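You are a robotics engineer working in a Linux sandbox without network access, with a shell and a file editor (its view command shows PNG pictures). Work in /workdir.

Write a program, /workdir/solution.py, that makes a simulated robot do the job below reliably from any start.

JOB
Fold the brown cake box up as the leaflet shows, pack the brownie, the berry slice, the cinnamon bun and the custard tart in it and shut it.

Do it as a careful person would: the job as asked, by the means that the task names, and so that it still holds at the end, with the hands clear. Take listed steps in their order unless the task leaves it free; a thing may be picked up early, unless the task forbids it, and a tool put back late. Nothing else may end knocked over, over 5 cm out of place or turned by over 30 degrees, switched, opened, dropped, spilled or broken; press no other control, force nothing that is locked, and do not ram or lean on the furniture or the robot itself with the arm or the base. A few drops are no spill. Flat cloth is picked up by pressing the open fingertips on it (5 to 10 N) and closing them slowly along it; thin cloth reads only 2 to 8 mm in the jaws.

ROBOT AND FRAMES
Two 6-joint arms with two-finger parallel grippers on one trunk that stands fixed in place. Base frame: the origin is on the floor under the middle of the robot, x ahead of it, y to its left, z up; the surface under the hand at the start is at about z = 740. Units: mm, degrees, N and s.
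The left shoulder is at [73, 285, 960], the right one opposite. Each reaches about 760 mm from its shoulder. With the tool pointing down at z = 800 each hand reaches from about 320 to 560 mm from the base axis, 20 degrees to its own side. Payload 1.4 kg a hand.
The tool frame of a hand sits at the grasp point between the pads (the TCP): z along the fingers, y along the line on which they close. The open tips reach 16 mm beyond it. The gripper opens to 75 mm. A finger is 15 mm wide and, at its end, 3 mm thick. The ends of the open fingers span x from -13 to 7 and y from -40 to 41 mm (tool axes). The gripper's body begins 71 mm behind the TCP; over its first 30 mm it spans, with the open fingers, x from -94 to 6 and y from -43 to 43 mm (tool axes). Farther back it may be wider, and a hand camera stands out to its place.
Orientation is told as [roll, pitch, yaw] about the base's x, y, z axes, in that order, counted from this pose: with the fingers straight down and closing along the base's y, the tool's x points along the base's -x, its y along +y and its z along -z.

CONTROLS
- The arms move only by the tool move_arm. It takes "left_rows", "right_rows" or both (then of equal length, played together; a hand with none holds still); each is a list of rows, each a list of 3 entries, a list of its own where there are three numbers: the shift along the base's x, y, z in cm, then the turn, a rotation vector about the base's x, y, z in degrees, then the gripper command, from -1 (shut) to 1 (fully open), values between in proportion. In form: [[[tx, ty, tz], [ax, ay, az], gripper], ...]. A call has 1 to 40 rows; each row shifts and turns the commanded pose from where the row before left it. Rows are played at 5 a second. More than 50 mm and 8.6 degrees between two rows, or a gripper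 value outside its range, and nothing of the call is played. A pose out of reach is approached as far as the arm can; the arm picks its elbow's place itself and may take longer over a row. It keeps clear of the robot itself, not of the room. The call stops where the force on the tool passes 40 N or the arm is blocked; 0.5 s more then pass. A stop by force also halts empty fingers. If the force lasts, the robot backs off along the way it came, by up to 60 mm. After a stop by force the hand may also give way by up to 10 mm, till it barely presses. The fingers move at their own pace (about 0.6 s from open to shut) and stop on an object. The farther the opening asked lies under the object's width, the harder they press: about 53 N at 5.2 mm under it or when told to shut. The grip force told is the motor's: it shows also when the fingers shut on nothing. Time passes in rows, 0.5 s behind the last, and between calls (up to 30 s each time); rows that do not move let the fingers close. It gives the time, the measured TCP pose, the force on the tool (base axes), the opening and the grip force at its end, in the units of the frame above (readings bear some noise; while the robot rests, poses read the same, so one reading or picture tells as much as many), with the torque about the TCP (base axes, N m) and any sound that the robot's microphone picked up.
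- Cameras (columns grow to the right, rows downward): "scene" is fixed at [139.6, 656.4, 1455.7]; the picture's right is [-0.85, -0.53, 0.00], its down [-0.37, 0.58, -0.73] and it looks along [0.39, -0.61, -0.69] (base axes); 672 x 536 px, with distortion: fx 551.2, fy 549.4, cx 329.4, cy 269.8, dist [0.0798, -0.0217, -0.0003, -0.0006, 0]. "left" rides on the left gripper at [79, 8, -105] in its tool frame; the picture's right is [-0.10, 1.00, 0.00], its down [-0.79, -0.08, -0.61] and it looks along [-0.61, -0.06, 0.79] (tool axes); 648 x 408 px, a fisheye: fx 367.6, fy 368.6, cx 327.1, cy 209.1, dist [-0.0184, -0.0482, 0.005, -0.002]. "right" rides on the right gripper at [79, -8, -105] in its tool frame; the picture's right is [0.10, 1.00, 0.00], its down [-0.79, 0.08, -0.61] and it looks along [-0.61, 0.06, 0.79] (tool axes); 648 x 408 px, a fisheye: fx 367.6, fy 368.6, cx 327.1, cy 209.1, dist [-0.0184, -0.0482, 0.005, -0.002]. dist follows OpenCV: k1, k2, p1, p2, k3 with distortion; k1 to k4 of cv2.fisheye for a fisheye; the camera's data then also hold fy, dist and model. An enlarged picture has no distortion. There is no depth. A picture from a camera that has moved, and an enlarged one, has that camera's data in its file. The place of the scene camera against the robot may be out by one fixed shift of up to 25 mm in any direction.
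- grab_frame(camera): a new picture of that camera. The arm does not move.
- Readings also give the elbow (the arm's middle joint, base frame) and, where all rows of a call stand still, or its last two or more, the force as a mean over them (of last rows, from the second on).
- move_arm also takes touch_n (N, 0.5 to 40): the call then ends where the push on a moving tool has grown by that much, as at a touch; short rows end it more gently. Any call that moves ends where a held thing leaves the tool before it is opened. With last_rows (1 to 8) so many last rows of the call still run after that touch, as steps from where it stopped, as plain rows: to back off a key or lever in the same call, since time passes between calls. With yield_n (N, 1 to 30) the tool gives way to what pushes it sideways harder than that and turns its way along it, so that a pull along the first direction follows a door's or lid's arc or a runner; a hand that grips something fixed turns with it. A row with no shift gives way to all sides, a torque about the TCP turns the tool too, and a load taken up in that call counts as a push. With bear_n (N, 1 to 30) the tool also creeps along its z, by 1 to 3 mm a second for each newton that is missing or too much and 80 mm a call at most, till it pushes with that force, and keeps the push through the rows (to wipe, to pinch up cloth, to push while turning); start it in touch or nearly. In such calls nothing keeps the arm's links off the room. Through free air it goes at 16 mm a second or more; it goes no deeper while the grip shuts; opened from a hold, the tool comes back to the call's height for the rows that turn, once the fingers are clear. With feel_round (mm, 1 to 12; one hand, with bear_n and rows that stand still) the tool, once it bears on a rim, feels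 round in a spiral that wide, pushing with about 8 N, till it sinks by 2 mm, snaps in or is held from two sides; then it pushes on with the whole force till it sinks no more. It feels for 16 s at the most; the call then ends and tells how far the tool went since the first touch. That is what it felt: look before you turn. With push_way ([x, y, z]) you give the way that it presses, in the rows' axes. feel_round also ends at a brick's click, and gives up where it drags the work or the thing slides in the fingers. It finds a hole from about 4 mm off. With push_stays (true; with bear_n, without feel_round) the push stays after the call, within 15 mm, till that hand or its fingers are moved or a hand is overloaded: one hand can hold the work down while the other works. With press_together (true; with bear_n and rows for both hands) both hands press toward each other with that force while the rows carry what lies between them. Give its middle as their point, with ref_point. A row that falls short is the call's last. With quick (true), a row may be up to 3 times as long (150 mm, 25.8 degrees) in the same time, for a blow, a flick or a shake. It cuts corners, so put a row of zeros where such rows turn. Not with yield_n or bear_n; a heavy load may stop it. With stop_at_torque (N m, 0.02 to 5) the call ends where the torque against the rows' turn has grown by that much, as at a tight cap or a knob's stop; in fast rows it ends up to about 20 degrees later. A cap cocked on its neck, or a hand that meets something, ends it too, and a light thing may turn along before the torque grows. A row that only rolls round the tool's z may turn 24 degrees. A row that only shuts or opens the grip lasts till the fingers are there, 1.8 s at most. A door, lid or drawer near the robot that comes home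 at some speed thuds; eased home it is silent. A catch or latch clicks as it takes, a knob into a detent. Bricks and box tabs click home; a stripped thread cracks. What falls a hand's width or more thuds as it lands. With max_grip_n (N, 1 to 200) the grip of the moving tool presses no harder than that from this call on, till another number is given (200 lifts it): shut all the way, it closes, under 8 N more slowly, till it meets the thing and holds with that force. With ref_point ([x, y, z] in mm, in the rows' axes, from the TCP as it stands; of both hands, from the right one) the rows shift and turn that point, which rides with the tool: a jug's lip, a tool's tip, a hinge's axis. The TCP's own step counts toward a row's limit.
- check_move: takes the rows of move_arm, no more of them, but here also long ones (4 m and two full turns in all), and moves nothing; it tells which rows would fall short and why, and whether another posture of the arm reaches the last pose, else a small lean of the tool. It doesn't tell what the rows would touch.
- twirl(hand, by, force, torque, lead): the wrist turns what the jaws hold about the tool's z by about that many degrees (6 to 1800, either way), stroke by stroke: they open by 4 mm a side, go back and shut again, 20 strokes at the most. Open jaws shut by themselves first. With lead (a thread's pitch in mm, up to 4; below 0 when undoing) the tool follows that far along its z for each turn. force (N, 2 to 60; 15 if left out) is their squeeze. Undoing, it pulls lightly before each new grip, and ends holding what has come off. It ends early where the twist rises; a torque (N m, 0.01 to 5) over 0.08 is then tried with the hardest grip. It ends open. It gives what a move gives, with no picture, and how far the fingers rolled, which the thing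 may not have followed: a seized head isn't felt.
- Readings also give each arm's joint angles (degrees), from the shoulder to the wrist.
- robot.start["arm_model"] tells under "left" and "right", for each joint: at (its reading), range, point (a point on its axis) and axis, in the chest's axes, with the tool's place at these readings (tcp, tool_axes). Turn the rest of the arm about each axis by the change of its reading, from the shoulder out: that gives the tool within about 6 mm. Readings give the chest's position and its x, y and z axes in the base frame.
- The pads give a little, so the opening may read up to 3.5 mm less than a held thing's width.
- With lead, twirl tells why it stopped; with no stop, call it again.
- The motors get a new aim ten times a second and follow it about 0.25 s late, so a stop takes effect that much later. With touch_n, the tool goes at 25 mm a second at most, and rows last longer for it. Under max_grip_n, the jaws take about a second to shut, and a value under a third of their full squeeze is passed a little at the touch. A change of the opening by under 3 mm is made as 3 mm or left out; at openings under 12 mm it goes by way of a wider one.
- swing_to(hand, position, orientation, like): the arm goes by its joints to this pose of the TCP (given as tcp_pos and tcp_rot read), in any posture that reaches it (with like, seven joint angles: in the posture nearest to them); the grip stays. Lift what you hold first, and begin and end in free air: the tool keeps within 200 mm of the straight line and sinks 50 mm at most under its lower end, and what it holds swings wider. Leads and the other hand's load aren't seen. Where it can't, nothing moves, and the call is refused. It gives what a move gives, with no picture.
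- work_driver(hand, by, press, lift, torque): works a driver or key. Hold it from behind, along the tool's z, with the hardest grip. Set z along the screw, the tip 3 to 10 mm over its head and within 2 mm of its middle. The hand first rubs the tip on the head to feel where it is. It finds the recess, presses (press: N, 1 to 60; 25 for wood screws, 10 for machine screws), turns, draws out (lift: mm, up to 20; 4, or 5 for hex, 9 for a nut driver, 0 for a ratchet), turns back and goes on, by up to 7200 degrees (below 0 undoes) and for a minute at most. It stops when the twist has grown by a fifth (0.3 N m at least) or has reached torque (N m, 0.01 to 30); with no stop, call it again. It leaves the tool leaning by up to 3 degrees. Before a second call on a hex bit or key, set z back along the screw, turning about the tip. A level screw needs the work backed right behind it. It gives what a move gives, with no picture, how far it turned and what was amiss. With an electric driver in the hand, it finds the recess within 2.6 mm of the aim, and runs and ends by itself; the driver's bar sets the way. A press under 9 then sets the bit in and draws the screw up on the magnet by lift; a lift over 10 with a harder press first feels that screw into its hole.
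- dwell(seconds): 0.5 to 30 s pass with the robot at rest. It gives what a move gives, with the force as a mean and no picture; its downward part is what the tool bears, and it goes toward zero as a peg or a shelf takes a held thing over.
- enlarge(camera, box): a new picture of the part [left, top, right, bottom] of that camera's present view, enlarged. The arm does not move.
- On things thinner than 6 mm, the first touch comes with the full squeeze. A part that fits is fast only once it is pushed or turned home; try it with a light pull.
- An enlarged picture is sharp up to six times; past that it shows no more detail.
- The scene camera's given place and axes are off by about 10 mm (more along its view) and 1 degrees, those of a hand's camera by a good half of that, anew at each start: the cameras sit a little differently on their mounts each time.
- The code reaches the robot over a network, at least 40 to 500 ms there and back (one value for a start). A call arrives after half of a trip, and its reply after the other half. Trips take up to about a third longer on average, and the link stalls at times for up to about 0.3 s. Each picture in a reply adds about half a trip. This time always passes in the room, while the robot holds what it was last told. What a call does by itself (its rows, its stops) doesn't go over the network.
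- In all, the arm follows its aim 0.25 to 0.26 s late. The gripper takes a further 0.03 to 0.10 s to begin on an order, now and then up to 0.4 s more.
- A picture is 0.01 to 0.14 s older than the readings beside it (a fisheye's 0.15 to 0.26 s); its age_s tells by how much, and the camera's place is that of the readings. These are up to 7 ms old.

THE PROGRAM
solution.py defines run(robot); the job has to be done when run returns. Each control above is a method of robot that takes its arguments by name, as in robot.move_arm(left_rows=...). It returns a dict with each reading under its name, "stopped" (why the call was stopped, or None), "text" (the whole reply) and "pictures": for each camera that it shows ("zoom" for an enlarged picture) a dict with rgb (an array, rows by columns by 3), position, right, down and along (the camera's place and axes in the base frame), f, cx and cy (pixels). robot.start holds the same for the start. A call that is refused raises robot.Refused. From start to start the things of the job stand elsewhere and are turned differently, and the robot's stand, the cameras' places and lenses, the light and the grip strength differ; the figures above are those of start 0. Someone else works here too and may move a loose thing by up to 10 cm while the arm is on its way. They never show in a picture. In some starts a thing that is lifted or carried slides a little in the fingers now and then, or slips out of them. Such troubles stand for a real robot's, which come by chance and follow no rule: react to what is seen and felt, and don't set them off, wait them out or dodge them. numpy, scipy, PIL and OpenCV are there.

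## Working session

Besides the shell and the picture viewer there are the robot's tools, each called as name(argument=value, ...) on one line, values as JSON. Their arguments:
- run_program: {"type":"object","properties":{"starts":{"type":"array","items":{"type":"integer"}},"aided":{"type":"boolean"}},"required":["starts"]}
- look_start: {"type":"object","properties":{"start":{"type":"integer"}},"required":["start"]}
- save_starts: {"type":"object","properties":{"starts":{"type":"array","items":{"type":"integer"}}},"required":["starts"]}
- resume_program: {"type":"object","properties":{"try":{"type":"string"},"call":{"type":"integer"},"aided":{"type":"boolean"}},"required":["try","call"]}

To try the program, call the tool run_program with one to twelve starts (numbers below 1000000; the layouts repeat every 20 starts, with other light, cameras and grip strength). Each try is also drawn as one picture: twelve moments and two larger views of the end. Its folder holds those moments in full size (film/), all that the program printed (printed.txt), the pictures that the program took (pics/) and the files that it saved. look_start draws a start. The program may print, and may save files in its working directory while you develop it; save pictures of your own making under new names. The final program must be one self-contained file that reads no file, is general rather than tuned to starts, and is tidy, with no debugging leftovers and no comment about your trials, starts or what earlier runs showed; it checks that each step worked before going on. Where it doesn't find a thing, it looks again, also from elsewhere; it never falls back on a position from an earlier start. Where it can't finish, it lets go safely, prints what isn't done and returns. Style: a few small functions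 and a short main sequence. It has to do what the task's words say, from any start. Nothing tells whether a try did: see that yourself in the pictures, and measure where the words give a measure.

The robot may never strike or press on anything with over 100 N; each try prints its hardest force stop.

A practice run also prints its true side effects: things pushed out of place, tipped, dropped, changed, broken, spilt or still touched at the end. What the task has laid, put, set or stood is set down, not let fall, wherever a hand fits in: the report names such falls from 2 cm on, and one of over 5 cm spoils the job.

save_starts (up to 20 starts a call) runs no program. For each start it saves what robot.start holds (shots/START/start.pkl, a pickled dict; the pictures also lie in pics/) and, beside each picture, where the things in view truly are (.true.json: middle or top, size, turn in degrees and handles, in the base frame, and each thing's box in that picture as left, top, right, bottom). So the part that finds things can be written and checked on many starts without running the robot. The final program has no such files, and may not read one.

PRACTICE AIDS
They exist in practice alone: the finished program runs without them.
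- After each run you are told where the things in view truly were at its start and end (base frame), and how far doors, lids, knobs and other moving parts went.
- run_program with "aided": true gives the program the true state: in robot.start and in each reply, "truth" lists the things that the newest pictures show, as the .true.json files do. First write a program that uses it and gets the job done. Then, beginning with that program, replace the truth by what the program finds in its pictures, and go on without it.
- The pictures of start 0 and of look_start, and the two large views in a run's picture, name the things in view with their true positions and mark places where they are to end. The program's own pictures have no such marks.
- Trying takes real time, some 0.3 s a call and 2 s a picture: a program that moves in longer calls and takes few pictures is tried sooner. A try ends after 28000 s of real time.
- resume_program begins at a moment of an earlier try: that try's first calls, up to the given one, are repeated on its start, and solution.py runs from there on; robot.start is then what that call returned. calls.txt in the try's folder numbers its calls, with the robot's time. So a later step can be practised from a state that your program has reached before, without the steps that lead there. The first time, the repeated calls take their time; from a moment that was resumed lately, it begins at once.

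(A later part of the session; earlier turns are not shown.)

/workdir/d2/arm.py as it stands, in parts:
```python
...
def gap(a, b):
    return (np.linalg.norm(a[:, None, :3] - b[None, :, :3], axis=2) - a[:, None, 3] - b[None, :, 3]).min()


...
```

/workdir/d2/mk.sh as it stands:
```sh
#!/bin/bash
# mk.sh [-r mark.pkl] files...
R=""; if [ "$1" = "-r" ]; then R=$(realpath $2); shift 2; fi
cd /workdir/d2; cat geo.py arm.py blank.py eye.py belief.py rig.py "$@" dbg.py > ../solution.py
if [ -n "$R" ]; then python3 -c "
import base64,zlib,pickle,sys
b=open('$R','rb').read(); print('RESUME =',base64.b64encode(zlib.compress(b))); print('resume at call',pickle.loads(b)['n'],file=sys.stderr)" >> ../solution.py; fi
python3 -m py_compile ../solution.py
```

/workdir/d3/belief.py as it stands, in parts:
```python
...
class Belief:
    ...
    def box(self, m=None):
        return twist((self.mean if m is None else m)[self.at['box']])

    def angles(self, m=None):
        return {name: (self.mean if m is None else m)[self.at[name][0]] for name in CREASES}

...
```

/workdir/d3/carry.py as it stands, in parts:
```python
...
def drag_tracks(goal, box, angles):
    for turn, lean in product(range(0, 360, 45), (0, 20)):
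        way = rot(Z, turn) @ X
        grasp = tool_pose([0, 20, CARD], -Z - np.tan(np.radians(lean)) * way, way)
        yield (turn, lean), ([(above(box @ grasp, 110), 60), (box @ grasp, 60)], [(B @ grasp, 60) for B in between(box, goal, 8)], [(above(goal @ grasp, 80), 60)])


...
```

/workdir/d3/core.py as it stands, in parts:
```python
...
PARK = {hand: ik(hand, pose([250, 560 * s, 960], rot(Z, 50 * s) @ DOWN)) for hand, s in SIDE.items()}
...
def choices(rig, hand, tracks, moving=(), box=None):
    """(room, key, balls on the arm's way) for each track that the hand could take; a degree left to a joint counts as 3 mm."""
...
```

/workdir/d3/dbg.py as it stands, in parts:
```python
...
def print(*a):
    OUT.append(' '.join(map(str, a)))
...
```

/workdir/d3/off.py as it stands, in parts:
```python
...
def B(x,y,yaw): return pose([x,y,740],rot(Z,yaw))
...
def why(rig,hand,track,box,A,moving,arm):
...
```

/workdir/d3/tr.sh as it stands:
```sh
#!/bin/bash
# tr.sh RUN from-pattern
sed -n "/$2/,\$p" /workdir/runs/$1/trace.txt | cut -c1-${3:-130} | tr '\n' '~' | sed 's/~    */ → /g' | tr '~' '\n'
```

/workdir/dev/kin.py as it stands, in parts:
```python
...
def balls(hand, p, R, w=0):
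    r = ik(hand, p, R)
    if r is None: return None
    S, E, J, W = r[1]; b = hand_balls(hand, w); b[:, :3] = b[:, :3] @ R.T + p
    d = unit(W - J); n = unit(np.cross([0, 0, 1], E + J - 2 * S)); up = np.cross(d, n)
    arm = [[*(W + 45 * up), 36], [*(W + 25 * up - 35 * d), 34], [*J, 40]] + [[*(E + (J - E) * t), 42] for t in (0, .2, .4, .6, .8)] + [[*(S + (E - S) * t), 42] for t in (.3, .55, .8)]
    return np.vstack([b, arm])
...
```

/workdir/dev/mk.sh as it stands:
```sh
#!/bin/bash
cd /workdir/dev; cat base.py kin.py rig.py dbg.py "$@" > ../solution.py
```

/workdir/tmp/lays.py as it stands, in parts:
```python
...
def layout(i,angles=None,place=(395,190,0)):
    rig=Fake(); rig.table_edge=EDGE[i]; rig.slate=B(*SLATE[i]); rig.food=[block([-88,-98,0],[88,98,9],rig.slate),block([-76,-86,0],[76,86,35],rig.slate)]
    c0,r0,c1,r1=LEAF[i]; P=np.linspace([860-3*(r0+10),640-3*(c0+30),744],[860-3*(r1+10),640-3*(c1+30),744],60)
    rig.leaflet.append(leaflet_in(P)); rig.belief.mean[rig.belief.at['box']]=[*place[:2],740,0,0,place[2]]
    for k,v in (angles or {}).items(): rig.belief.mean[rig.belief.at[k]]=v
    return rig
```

```bash
cd /workdir && cat d3/sides.py; cat tmp/lays.py; for s in 66 202; do echo "#### $s"; d3/tr.sh 089_start$s "mark a" 150 | sed '/mark b/,$d' | head -50; done
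```

```text
# ---------------------------------------------------------------- the side walls

BITE = [[(-30, 85, 75, 0)], [(-18, 3, 75, -2), (-18, 3, 55, 42), (-55, 3, 75, 0), (-55, 3, 30, 42)]]


def side_tracks(rig, s):
    return stances(rig, 'left', ('side', s), (0, -35, 35), (10, 20, 0), BITE)


def behind(angle, r, off=4):
    """The point, in a crease's frame, that lies off the middle of a wall at that angle, on its outer side."""
    c, s = np.cos(np.radians(angle)), np.sin(np.radians(angle))
    return r * c + off * s, 1.5 + r * s - off * c


def nip(hand, width, tilts, push, grip):
    """A small step in which the hand closes and tilts about its inner fingertip, which keeps bearing on the floor."""
    opening, at = max(width, hand.width() - 6), hand.tip(-1, 6)
    hand.go(*[hand.stop(*at, (hand.width() + opening) / 2 + 6, tilt, force=(-push / 5, -push), opening=opening) for tilt in tilts], max_grip_n=grip)
    TRACE.append('%.0f' % tang(hand.crease))  # DEBUG


def bend(hand, inside, push, steep):
    """Takes the wall by its edge, then, once it can be closed on, by its outer face."""
    for tilts in (range(0, 19, 3), (21, 24, 27), (31, 34), (37, 40), *[(40,)] * 3)[:7 if steep else 3]:
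        if hand.width() > 1.1 * inside:
            nip(hand, inside, tilts, push, 12)
    reach, start = -hand.tip()[0], hand.tilt()
    if steep and hand.width() < 1.1 * inside + 12 and reach > 25:
        for angle in (116, 124, 131, 138):
            x, z = np.subtract(behind(angle, 0.66 * reach, 1.5), (-reach, 4))
            if np.hypot(x, z) < hand.width() - 2:
                tilt = np.degrees(np.arctan2(z, x))
                nip(hand, np.hypot(x, z), np.linspace(start, tilt, int(abs(tilt - start) / 3) + 2)[1:], push, 28)
                start = tilt


def bite(rig, s, attempt):
    """One fingertip holds the floor down; the other pad takes a side wall, and the hand tilts and closes."""
    belief, name, tracks = rig.belief, ('side', s), side_tracks(rig, s)
    make_room(rig, [tracks], family(name))
    key = choose(rig, 'left', tracks, family(name))
    approach(rig, 'left', tracks, key)
    hand, angle = Stance(rig, 'left', belief.box(), name, *key), belief.angles()[name]
    inside, push = min(55, 68 - 51 * np.cos(np.radians(angle - 4))), 22 if angle < 28 else 17
    level = (-2.3, -3.3, -1.3)[attempt % 3] if angle < 4 else 0
    T = hand.pose(37.5 - inside, 3 + 0.65 * level, 75, level, 0)
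    follow(rig, 'left', [(above(T, 75), 75), (above(T, 8), 75)], step=15, max_grip_n=200)
    rig.settle('left', above(T, 8), 1.5)
    rig.go('left', T, step=4)
    press(rig, 'left', T, -push * Z, hand.corner(0 if angle < 4 else -1, 75), deepest=10)
    TRACE[:] = ['  bite %.0f:' % angle]  # DEBUG
    for _ in range(2 * (angle < 4)):  # lets the hand settle on both fingertips
        TRACE.append('(%.1f)' % hand.tilt())  # DEBUG
        hand.go(hand.stop(*hand.tip(0), 75, hand.tilt(), 0, (0, -push)))
        TRACE.append('(%.1f %.0fN)' % (hand.tilt(), hand.push()[1]))  # DEBUG
    belief.expect(name, min(angle + 15, 85), 18)
    rig.grip('left', 60, max_grip_n=12, wait=3)
    bend(hand, inside, push, angle > 28)
    print(*TRACE)  # DEBUG
    at, tilt, widths = hand.tip(-1, 6), hand.tilt(), [*np.arange(hand.width(), 75, 8), 75, 75]
    hand.go(*[hand.stop(*at, width + 6, tilt, force=(0, -5), opening=lag) for width, lag in zip(widths[1:], widths)],
            hand.stop(at[0], 45, 81, tilt, opening=75), hand.stop(*BITE[0][0]), step=20, max_grip_n=200)


TRACE = []  # DEBUG


def crease_tracks(most, box, angles):
    """Pinches the far side wall and lays it well over the floor."""
    for lean, c in product((0, 15, -15, 30), (-1, 1)):
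        turn = [(box @ folded({('side', 1): a})['side', 1] @ tool_pose([108, 0, 1.5], rot(Z, lean) @ -X, c * Y), 0) for a in np.linspace(97, most, 9)]
        T = turn[0][0]
        yield (lean, c), ([(back(T, 60), 75), (T, 75)], turn, turn[::-1], [(T, 40), (back(T, 60), 40)])


def crease_far_side(rig, attempt):
    tracks = partial(crease_tracks, 153)
    make_room(rig, [tracks], family(('side', 1)))
    roll_flap(rig, ('side', 1), tracks, 22)


def raise_sides(rig):
    until(rig, 'raise the right side wall', past(rig, ('side', 1), 66), partial(bite, rig, 1), 18)
    until(rig, 'crease the right side wall', past(rig, ('side', 1), 86.5), partial(crease_far_side, rig))
    until(rig, 'raise the left side wall', past(rig, ('side', -1), 71), partial(bite, rig, -1), 18)
LEAF={0:(42,64,182,96),1:(40,72,175,57),2:(50,64,186,19),3:(70,80,212,80),4:(11,111,153,91),5:(33,46,170,47),6:(63,89,208,96),7:(46,47,182,71),8:(58,26,197,25),9:(60,67,202,68),10:(82,60,218,42),11:(75,75,207,70),12:(26,49,166,32),13:(30,37,168,24),14:(87,66,225,54),15:(35,51,180,66),16:(65,63,208,93),17:(22,48,162,71),18:(35,67,178,97),19:(54,52,195,38)}
SLATE={0:(428,-240,-63),1:(512,-220,28),2:(638,-179,-12),3:(439,-311,-51),4:(459,-143,-6),5:(523,-130,-37),6:(413,-87,69),7:(489,-270,1),8:(527,-206,-10),9:(377,-296,-62),10:(563,-266,-25),11:(298,-213,135),12:(462,-183,83),13:(573,-135,176),14:(670,-370,20),15:(554,-164,0),16:(354,-290,11),17:(491,-104,-5),18:(512,-209,20),19:(632,-164,8)}
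EDGE=[191,224,280,125,152,287,170,227,275,200,230,140,250,290,200,235,190,227,190,290]
def layout(i,angles=None,place=(395,190,0)):
    rig=Fake(); rig.table_edge=EDGE[i]; rig.slate=B(*SLATE[i]); rig.food=[block([-88,-98,0],[88,98,9],rig.slate),block([-76,-86,0],[76,86,35],rig.slate)]
    c0,r0,c1,r1=LEAF[i]; P=np.linspace([860-3*(r0+10),640-3*(c0+30),744],[860-3*(r1+10),640-3*(c1+30),744],60)
    rig.leaflet.append(leaflet_in(P)); rig.belief.mean[rig.belief.at['box']]=[*place[:2],740,0,0,place[2]]
    for k,v in (angles or {}).items(): rig.belief.mean[rig.belief.at[k]]=v
    return rig
#### 66
== mark a call 0 0s T[374 293 741 -22.0 ]
edge 179.0 slate [406.7 -84.4  68.7] 1 (np.True_, np.True_, np.True_, np.False_, np.True_) B[368 297 741.2 -21.6 ]
  place room 13 [395. 240.  -8.]
  place room 17 [375.  265.  -21.6]
  room 40 (90, 0) → 
  room 37 (0, -1, 10)
  bite 0: (-2.4) (-2.5 -23N) (-2.5) (-2.6 -26N) 27 12 12 → side+=13/12 
  bite 12: 38 50 48 → side+=25/24 
  bite 23: 50 62 65 → side+=33/32 
  bite 31: 59 66 67 73 74 74 74 → side+=40/41 
  place room 13 [395. 240.  -8.]
  place room 14 [375.  265.  -22.5]
  room 45 (90, 0) → 
  room 36 (0, -1, 10)
  bite 40: 75 89 101 111 118 119 124 → side+=69/69 
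  place room 12 [395. 240. -16.]
  place room 11 [375.  265.  -22.5]
  room 9 (0, -1)
  rolled 147 w4.3 [  2.  -1. -23.] → side+=84/83 ear+-=-13/-13 ear++=-13/-13 
  place room 12 [395. 240. -16.]
  room 50 (0, 1, 25, 1) → 
  room 16 (30, 1)
  rolled 149 w3.2 [ -4.  -2. -19.] → side+=87/87 
  place room 14 [395. 265.   0.]
  room 10 (35, 1, 20)
  bite -0: (-1.7) (-1.4 -25N) (-1.4) (-1.1 -28N) 27 39 15 → side-=16/15 
  place room 14 [395. 265.   0.]
  bite 15: 39 50 48 → side-=24/23 
  place room 14 [395. 265.   0.]
  room 31 (0, 1, 25, -1) → 
  room 9 (-35, -1, 20)
  bite 24: 47 59 62 → side-=30/30 
  place room 14 [395. 265.   0.]
  room 51 (0, 1, 25, -1) → 
  room 8 (-35, -1, 20)
  bite 31: 59 72 78 81 92 103 → side-=55/54 
  place room 14 [395. 265.   0.]
  room 49 (0, 1, 25, -1) → 
  room 7 (-35, -1, 20)
  bite 55: 80 92 104 114 119 122 126 → side-=71/70 
  place room 14 [395. 265.   0.]
  room 32 (0, -1, 25, -1) → 
  room 12 (-35, -1, 20)
  bite 69: 92 105 116 115 121 124 → 
#### 202
== mark a call 0 0s T[469 113 741 15.0 ]
edge 278.0 slate [ 637.  -188.5   76.4] 1 (np.True_, np.True_, np.True_, np.True_, np.True_) B[466 117 739.1 16.2 ]
  place room 35 [395. 190.   0.]
  place room 29 [395.  190.   16.2]
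  room 53 (45, 0) → 
  room 35 (0, 1, 10)
  bite 0: (-2.7) (-2.8 -27N) (-2.8) (-2.8 -26N) 26 39 45 → side+=20/20 
  bite 21: 46 60 68 → side+=26/32 
  bite 32: 60 75 85 98 104 111 → side+=59/59 
  bite 59: 86 101 112 120 124 126 → side+=70/71 
  room 17 (15, 1)
  rolled 147 w4.7 [  2.  -0. -25.] → side+=84/84 ear+-=-13/-13 ear++=-13/-13 
  room 18 (0, 1)
  rolled 149 w3.7 [  5.   3. -25.] → 
  room 25 (35, -1, 20)
  bite 0: (-2.0) (-1.9 -22N) (-1.9) (-1.9 -23N) 29 42 48 → side-=21/20 
  bite 21: 44 58 64 → side-=30/30 
  bite 31: 56 69 74 74 74 74 74 → side-=40/40 
  bite 41: 71 87 99 110 116 → side-=60/60 
  bite 61: 84 98 109 116 122 127 131 → side-=71/71 
  place room 30 [375. 190.   0.]
  room 44 (0, 1, 25, -1) → 
  room 26 (-35, -1, 20)
  bite 71: 99 113 125 131 135 → side-=77/76 
```

```bash
cd /workdir && cat d3/off.py | head -50; cat d3/mk.sh; cat d3/flaps.py
```

```text
import json,pickle,os,sys,time
_d='/workdir/d3'
for _f in os.environ.get('MODS','geo').split(): exec(open(f'{_d}/{_f}.py').read())
np.set_printoptions(precision=2,suppress=True,linewidth=170)
def load(f):
    p=json.load(open(f.replace('.png','.json')))
    p={k:(np.array(v,float) if isinstance(v,list) else v) for k,v in p.items()}
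    p['rgb']=cv2.imread(f)[:,:,::-1].copy(); return p
def save(f,rgb): cv2.imwrite(f,np.ascontiguousarray(rgb[:,:,::-1]))
def start(i):
    s=pickle.load(open(f'/workdir/shots/{i}/start.pkl','rb')); th={}
    for c in('scene','left','right'):
        for x in json.load(open(f'/workdir/shots/{i}/pics/000_{c}.true.json'))['things']: th[x['name'].replace('brown cake box','').strip()]=x
    return s,th
def sheet(ims,cols,f,scale=1):
    ims=[cv2.resize(i,None,fx=scale,fy=scale,interpolation=cv2.INTER_AREA) if scale!=1 else i for i in ims]
    h=max(i.shape[0] for i in ims);w=max(i.shape[1] for i in ims)
    W=np.full((h*((len(ims)+cols-1)//cols),w*cols,3),255,np.uint8)
    for k,i in enumerate(ims): W[k//cols*h:k//cols*h+i.shape[0],k%cols*w:k%cols*w+i.shape[1]]=i if i.ndim==3 else i[...,None]
    save(f,W)
def dots(im,uv,col=(0,255,255),r=1):
    for p in uv:
        if np.all(np.abs(p)<5000): cv2.circle(im,tuple((p*8).astype(int).tolist()),int(r*8),col,-1,cv2.LINE_AA,3)
    return im
def tool_of(r,h): return pose(r[h+'_tcp_pos'],Rotation.from_euler('xyz',r[h+'_tcp_rot'],degrees=True).as_matrix()@DOWN)
class Fake:
    def __init__(s): s.leaflet,s.food,s.cakes,s.table_edge,s.busy,s.belief,s.slate=[],[],{},0,set(),Belief(),None
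    def width(s,h): return 0
def B(x,y,yaw): return pose([x,y,740],rot(Z,yaw))
def angs(**k):
    a={n:0 for n in CREASES}
    for n in CREASES:
        for key,v in k.items():
            if key in (n, n[0]): a[n]=v
    return a
def why(rig,hand,track,box,A,moving,arm):
    worst={}
    for i,part in enumerate(track):
        for j,(T,w) in enumerate(part):
            q=ik(hand,T)
            if np.isnan(q[0]): worst['reach']=(-99,i,j); continue
            b=balls(hand,q,w); palm=b[:-11][b[:-11,3]>12]; m=np.minimum(q-LOW,HIGH-q)
            d={'j%d'%(k+1):3*m[k] for k in range(6)}
            d.update(elbow=2*(q[2]-30),body=clearance(b[:-3],BODY+rig.leaflet+rig.food),card=3*clearance(b,cards(box,A,moving if i else ())),arm=gap(b,arm)-35,own=gap(palm,b[-3:]),table=(palm[:,2]-palm[:,3]).min()-TABLE+10)
            for k,v in d.items():
                if v<worst.get(k,(30,))[0]: worst[k]=(v,i,j)
    return ' '.join('%s %.0f@%d.%d'%(k,*v) for k,v in sorted(worst.items(),key=lambda x:x[1][0])[:3])

def said(*a): pass
#!/bin/bash
# mk.sh [-r mark.pkl] files...
R=""; if [ "$1" = "-r" ]; then R=$(realpath $2); shift 2; fi
cd /workdir/d3; cat geo.py arm.py blank.py eye.py belief.py rig.py core.py survey.py "$@" dbg.py > ../solution.py
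if [ -n "$R" ]; then python3 -c "
import base64,zlib,pickle,sys
b=open('$R','rb').read(); print('RESUME =',base64.b64encode(zlib.compress(b))); print('resume at call',pickle.loads(b)['n'],file=sys.stderr)" >> ../solution.py; fi
python3 -m py_compile ../solution.py


# ---------------------------------------------------------------- ears and wings

def flap_pose(name, r, z, lean, c):
    """The tool's pose on the flat blank, pointing along a flap's crease, r out from it and z inward of the card."""
    _, at, axis, _ = PANELS[name]
    way, station = (-name[1] * X, 120) if name[0] == 'ear' else (-Y, 282)
    out = np.cross(Z, axis)
    return tool_pose([*at, CARD / 2] - station * way + r * out + z * Z, rot(np.cross(way, out), lean) @ way, c * out)


def roll_tracks(name, mosts, box, angles):
    """Pinches a flap, turns it about its crease and back to where it will rest, and lets go."""
    carrier, radius = (('side', name[1]), 46) if name[0] == 'ear' else ('back', 32)
    for most, ahead, raised, lean, c in product(mosts, (12, 30), (0, 20, -15) if carrier == 'back' else (0, -8), (0, -20, 15, -35), (-1, 1)):
        def at(a, f=1):
            return box @ folded({**angles, carrier: angles[carrier] + raised * f, name: a})[name] @ flap_pose(name, radius + 2 * c, 0, lean, c)

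        now, rest = angles[name] + ahead, 0.6 * most - 6
        yield (most, ahead, raised, lean, c), (
            [(back(at(now, 0), 50), 62), (at(now, 0), 62)], [(at(a, min(1, i / 6)), 0) for i, a in enumerate(np.linspace(now, most, 13))],
            [(at(a, f), 0) for a, f in zip(np.linspace(most, rest, 7), np.linspace(1, 0, 7))], [(at(rest, 0), 28), (back(at(rest, 0), 50), 28)])


def fork_tracks(name, box, angles):
    """Straddles the lid, clear of the tuck, and sweeps a wing down on it, going on for the arms' give."""
    for lean, c in product((0, -25, 25), (-1, 1)):
        def at(r, inside, outside, out=0):
            return back(box @ folded(angles)['lid'] @ flap_pose(name, r + 6 * c, (inside - outside) / 2, lean, c), out), inside + outside

        yield (lean, c), ([at(12, 40, 28, 75), at(50, 34, 28, 45), at(50, 30, 28)], [at(18, 32, 28), at(-1, 34, 26), at(-19, 31, 16), at(-34, 22, 11)],
                          [at(-28, 44, 20), at(12, 48, 20), at(37, 48, 20), at(37, 48, 20, 45), at(12, 40, 28, 75)])


def reach_flap(rig, name, tracks):
    """Brings the open left hand to a flap; gives the rest of its track."""
    moving = family(wall_of(name))
    come, *rest = approach(rig, 'left', tracks, choose(rig, 'left', tracks, moving))
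    follow(rig, 'left', come, step=20)
    for crease in moving:
        rig.belief.loosen(crease, 12 if PANELS[crease][0] == name else {'back': 7, 'lid': 7, 'tuck': 4.5}.get(crease, 1.5))
    now = rig.belief.angles()[name]
    rig.belief.expect(name, (now + 95) / 2, abs(95 - now) / 4 + 6)
    return rest


def roll_flap(rig, name, tracks, force=0, rest=None):
    """Rolls a flap over, bearing down with that force. If it stays in the fingers, it should spring back to about that rest."""
    turn, unturn, leave = reach_flap(rig, name, tracks)
    pinch(rig, 'left')
    follow(rig, 'left', turn[:-3], -min(force, 10) * Z, step=12, turn=6)
    follow(rig, 'left', turn[-3:], -force * Z, step=12, turn=6)
    print('  rolled %.0f w%.1f' % (tang(name), rig.width('left')), rig.push('left').round())  # DEBUG
    if rest and rig.width('left') > 1.2:
        rig.belief.expect(name, rest, 7)
    follow(rig, 'left', unturn, step=12)
    rig.grip('left', leave[0][1], wait=2)
    follow(rig, 'left', leave, step=20)


def squeeze_flap(rig, name):
    sweep, leave = reach_flap(rig, name, partial(fork_tracks, name))
    follow(rig, 'left', sweep, step=8)
    pinch(rig, 'left', 30)
    print('  squeezed %.0f w%.1f' % (tang(name), rig.width('left')))  # DEBUG
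    if 3.8 < rig.width('left') < 10:
        rig.belief.expect(name, 97, 7)
    rig.grip('left', leave[0][1], max_grip_n=200, wait=2)
    follow(rig, 'left', leave, step=15)


def fold_ear(rig, name, attempt):
    tracks = partial(roll_tracks, name, (166,) if rig.belief.angles()[name] > 45 else (166, 120))
    make_room(rig, [tracks], family(wall_of(name)))
    roll_flap(rig, name, tracks, 10)


def fold_ears(rig):
    for name in product(['ear'], (-1, 1), (1, -1)):
        until(rig, 'fold an ear in', past(rig, name, 85), partial(fold_ear, rig, name), 7)
```

```bash
cd /workdir && cat > tmp/dr1.py <<'EOF'
import os
os.environ['MODS']='geo arm blank eye belief rig core survey carry sides flaps front'
exec(open('d3/off.py').read()); exec(open('tmp/lays.py').read())
BOX={0:(326,50,-36),1:(342,42,4),2:(469,113,15),3:(283,-35,-13),4:(300,149,22),5:(423,240,2),6:(374,293,-22),7:(458,45,-2),8:(421,246,-10),9:(364,199,18),10:(368,164,2),11:(282,141,-10),12:(398,190,-8),13:(431,239,26),14:(407,114,32),15:(407,178,9),16:(338,130,-20),17:(431,277,-25),18:(376,256,8),19:(423,152,28)}
arm=balls('right',PARK['right'],0)
def show(rig,goal):
    o=[(round(min(l,gap(w,arm)-35)),k) for l,k,w in choices(rig,'left',partial(drag_tracks,goal))]
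    print('  lean0',[x for x in o if x[1][1]==0],' best20',max([x for x in o if x[1][1]],default=None))
rig=layout(11,{('side',1):69},(331,228,-8)); show(rig,B(395,215,-8))
for k,t in drag_tracks(B(395,215,-8),rig.belief.box(),rig.belief.angles()): print(k,why(rig,'left',t,rig.belief.box(),rig.belief.angles(),(),arm))
for i in BOX:
    rig=layout(i,{},BOX[i]); print(i,end=''); show(rig,B(395,200,BOX[i][2]))
EOF
python3 tmp/dr1.py
```

```text
  lean0 [(-38, (90, 0)), (-29, (135, 0)), (-8, (180, 0)), (-29, (225, 0)), (-38, (270, 0))]  best20 (27, (180, 20))
(0, 0) j6 -176@0.0
(0, 20) j6 -179@0.0
(45, 0) j6 -24@1.7 card -16@1.7
(45, 20) j6 -57@0.0 card -21@1.7
(90, 0) card -38@1.7
(90, 20) card -37@1.7
(135, 0) card -29@1.7
(135, 20) card -17@1.7
(180, 0) card -8@1.7
(180, 20) body 27@0.1
(225, 0) card -29@1.7
(225, 20) card -17@1.7
(270, 0) card -38@1.7
(270, 20) card -37@1.7
(315, 0) j6 -44@1.7 card -16@1.7
(315, 20) j6 -73@0.0 card -21@1.7
0  lean0 [(43, (90, 0)), (54, (135, 0)), (54, (180, 0)), (54, (225, 0)), (54, (270, 0))]  best20 (54, (270, 20))
1  lean0 [(28, (45, 0)), (54, (90, 0)), (54, (135, 0)), (54, (180, 0)), (54, (225, 0))]  best20 (54, (225, 20))
2  lean0 [(54, (45, 0)), (54, (90, 0)), (43, (135, 0)), (50, (180, 0)), (54, (225, 0))]  best20 (54, (225, 20))
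3  lean0 [(49, (90, 0)), (54, (135, 0)), (20, (180, 0)), (24, (225, 0))]  best20 (54, (90, 20))
4  lean0 [(42, (45, 0)), (54, (90, 0)), (31, (135, 0)), (24, (180, 0)), (54, (225, 0))]  best20 (54, (90, 20))
5  lean0 [(54, (90, 0)), (54, (135, 0)), (54, (180, 0)), (54, (225, 0)), (54, (270, 0))]  best20 (54, (225, 20))
6  lean0 [(40, (90, 0)), (54, (135, 0)), (54, (180, 0)), (54, (225, 0)), (54, (270, 0))]  best20 (54, (270, 20))
7  lean0 [(9, (45, 0)), (40, (90, 0)), (10, (135, 0)), (16, (180, 0)), (47, (225, 0)), (19, (270, 0))]  best20 (54, (225, 20))
8  lean0 [(54, (90, 0)), (54, (135, 0)), (54, (180, 0)), (54, (225, 0)), (54, (270, 0))]  best20 (54, (270, 20))
9  lean0 [(54, (45, 0)), (54, (90, 0)), (54, (135, 0)), (54, (180, 0)), (54, (225, 0)), (12, (270, 0))]  best20 (54, (225, 20))
10  lean0 [(22, (45, 0)), (54, (90, 0)), (54, (135, 0)), (54, (180, 0)), (54, (225, 0)), (44, (270, 0))]  best20 (54, (225, 20))
11  lean0 [(50, (90, 0)), (54, (135, 0)), (17, (180, 0)), (24, (225, 0)), (53, (270, 0))]  best20 (54, (90, 20))
12  lean0 [(54, (90, 0)), (54, (135, 0)), (54, (180, 0)), (54, (225, 0)), (54, (270, 0))]  best20 (54, (270, 20))
13  lean0 [(54, (45, 0)), (54, (90, 0)), (54, (135, 0)), (54, (180, 0)), (54, (225, 0))]  best20 (54, (225, 20))
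14  lean0 [(54, (45, 0)), (54, (90, 0)), (54, (135, 0)), (54, (180, 0)), (54, (225, 0))]  best20 (54, (180, 20))
15  lean0 [(44, (45, 0)), (54, (90, 0)), (54, (135, 0)), (54, (180, 0)), (54, (225, 0)), (33, (270, 0))]  best20 (54, (225, 20))
16  lean0 [(54, (90, 0)), (54, (135, 0)), (54, (180, 0)), (54, (225, 0)), (54, (270, 0))]  best20 (54, (135, 20))
17  lean0 [(36, (90, 0)), (54, (135, 0)), (54, (180, 0)), (54, (225, 0)), (54, (270, 0)), (9, (315, 0))]  best20 (54, (270, 20))
18  lean0 [(14, (45, 0)), (54, (90, 0)), (54, (135, 0)), (54, (180, 0)), (54, (225, 0)), (47, (270, 0))]  best20 (54, (225, 20))
19  lean0 [(54, (45, 0)), (54, (90, 0)), (54, (135, 0)), (54, (180, 0)), (54, (225, 0))]  best20 (54, (225, 20))
```

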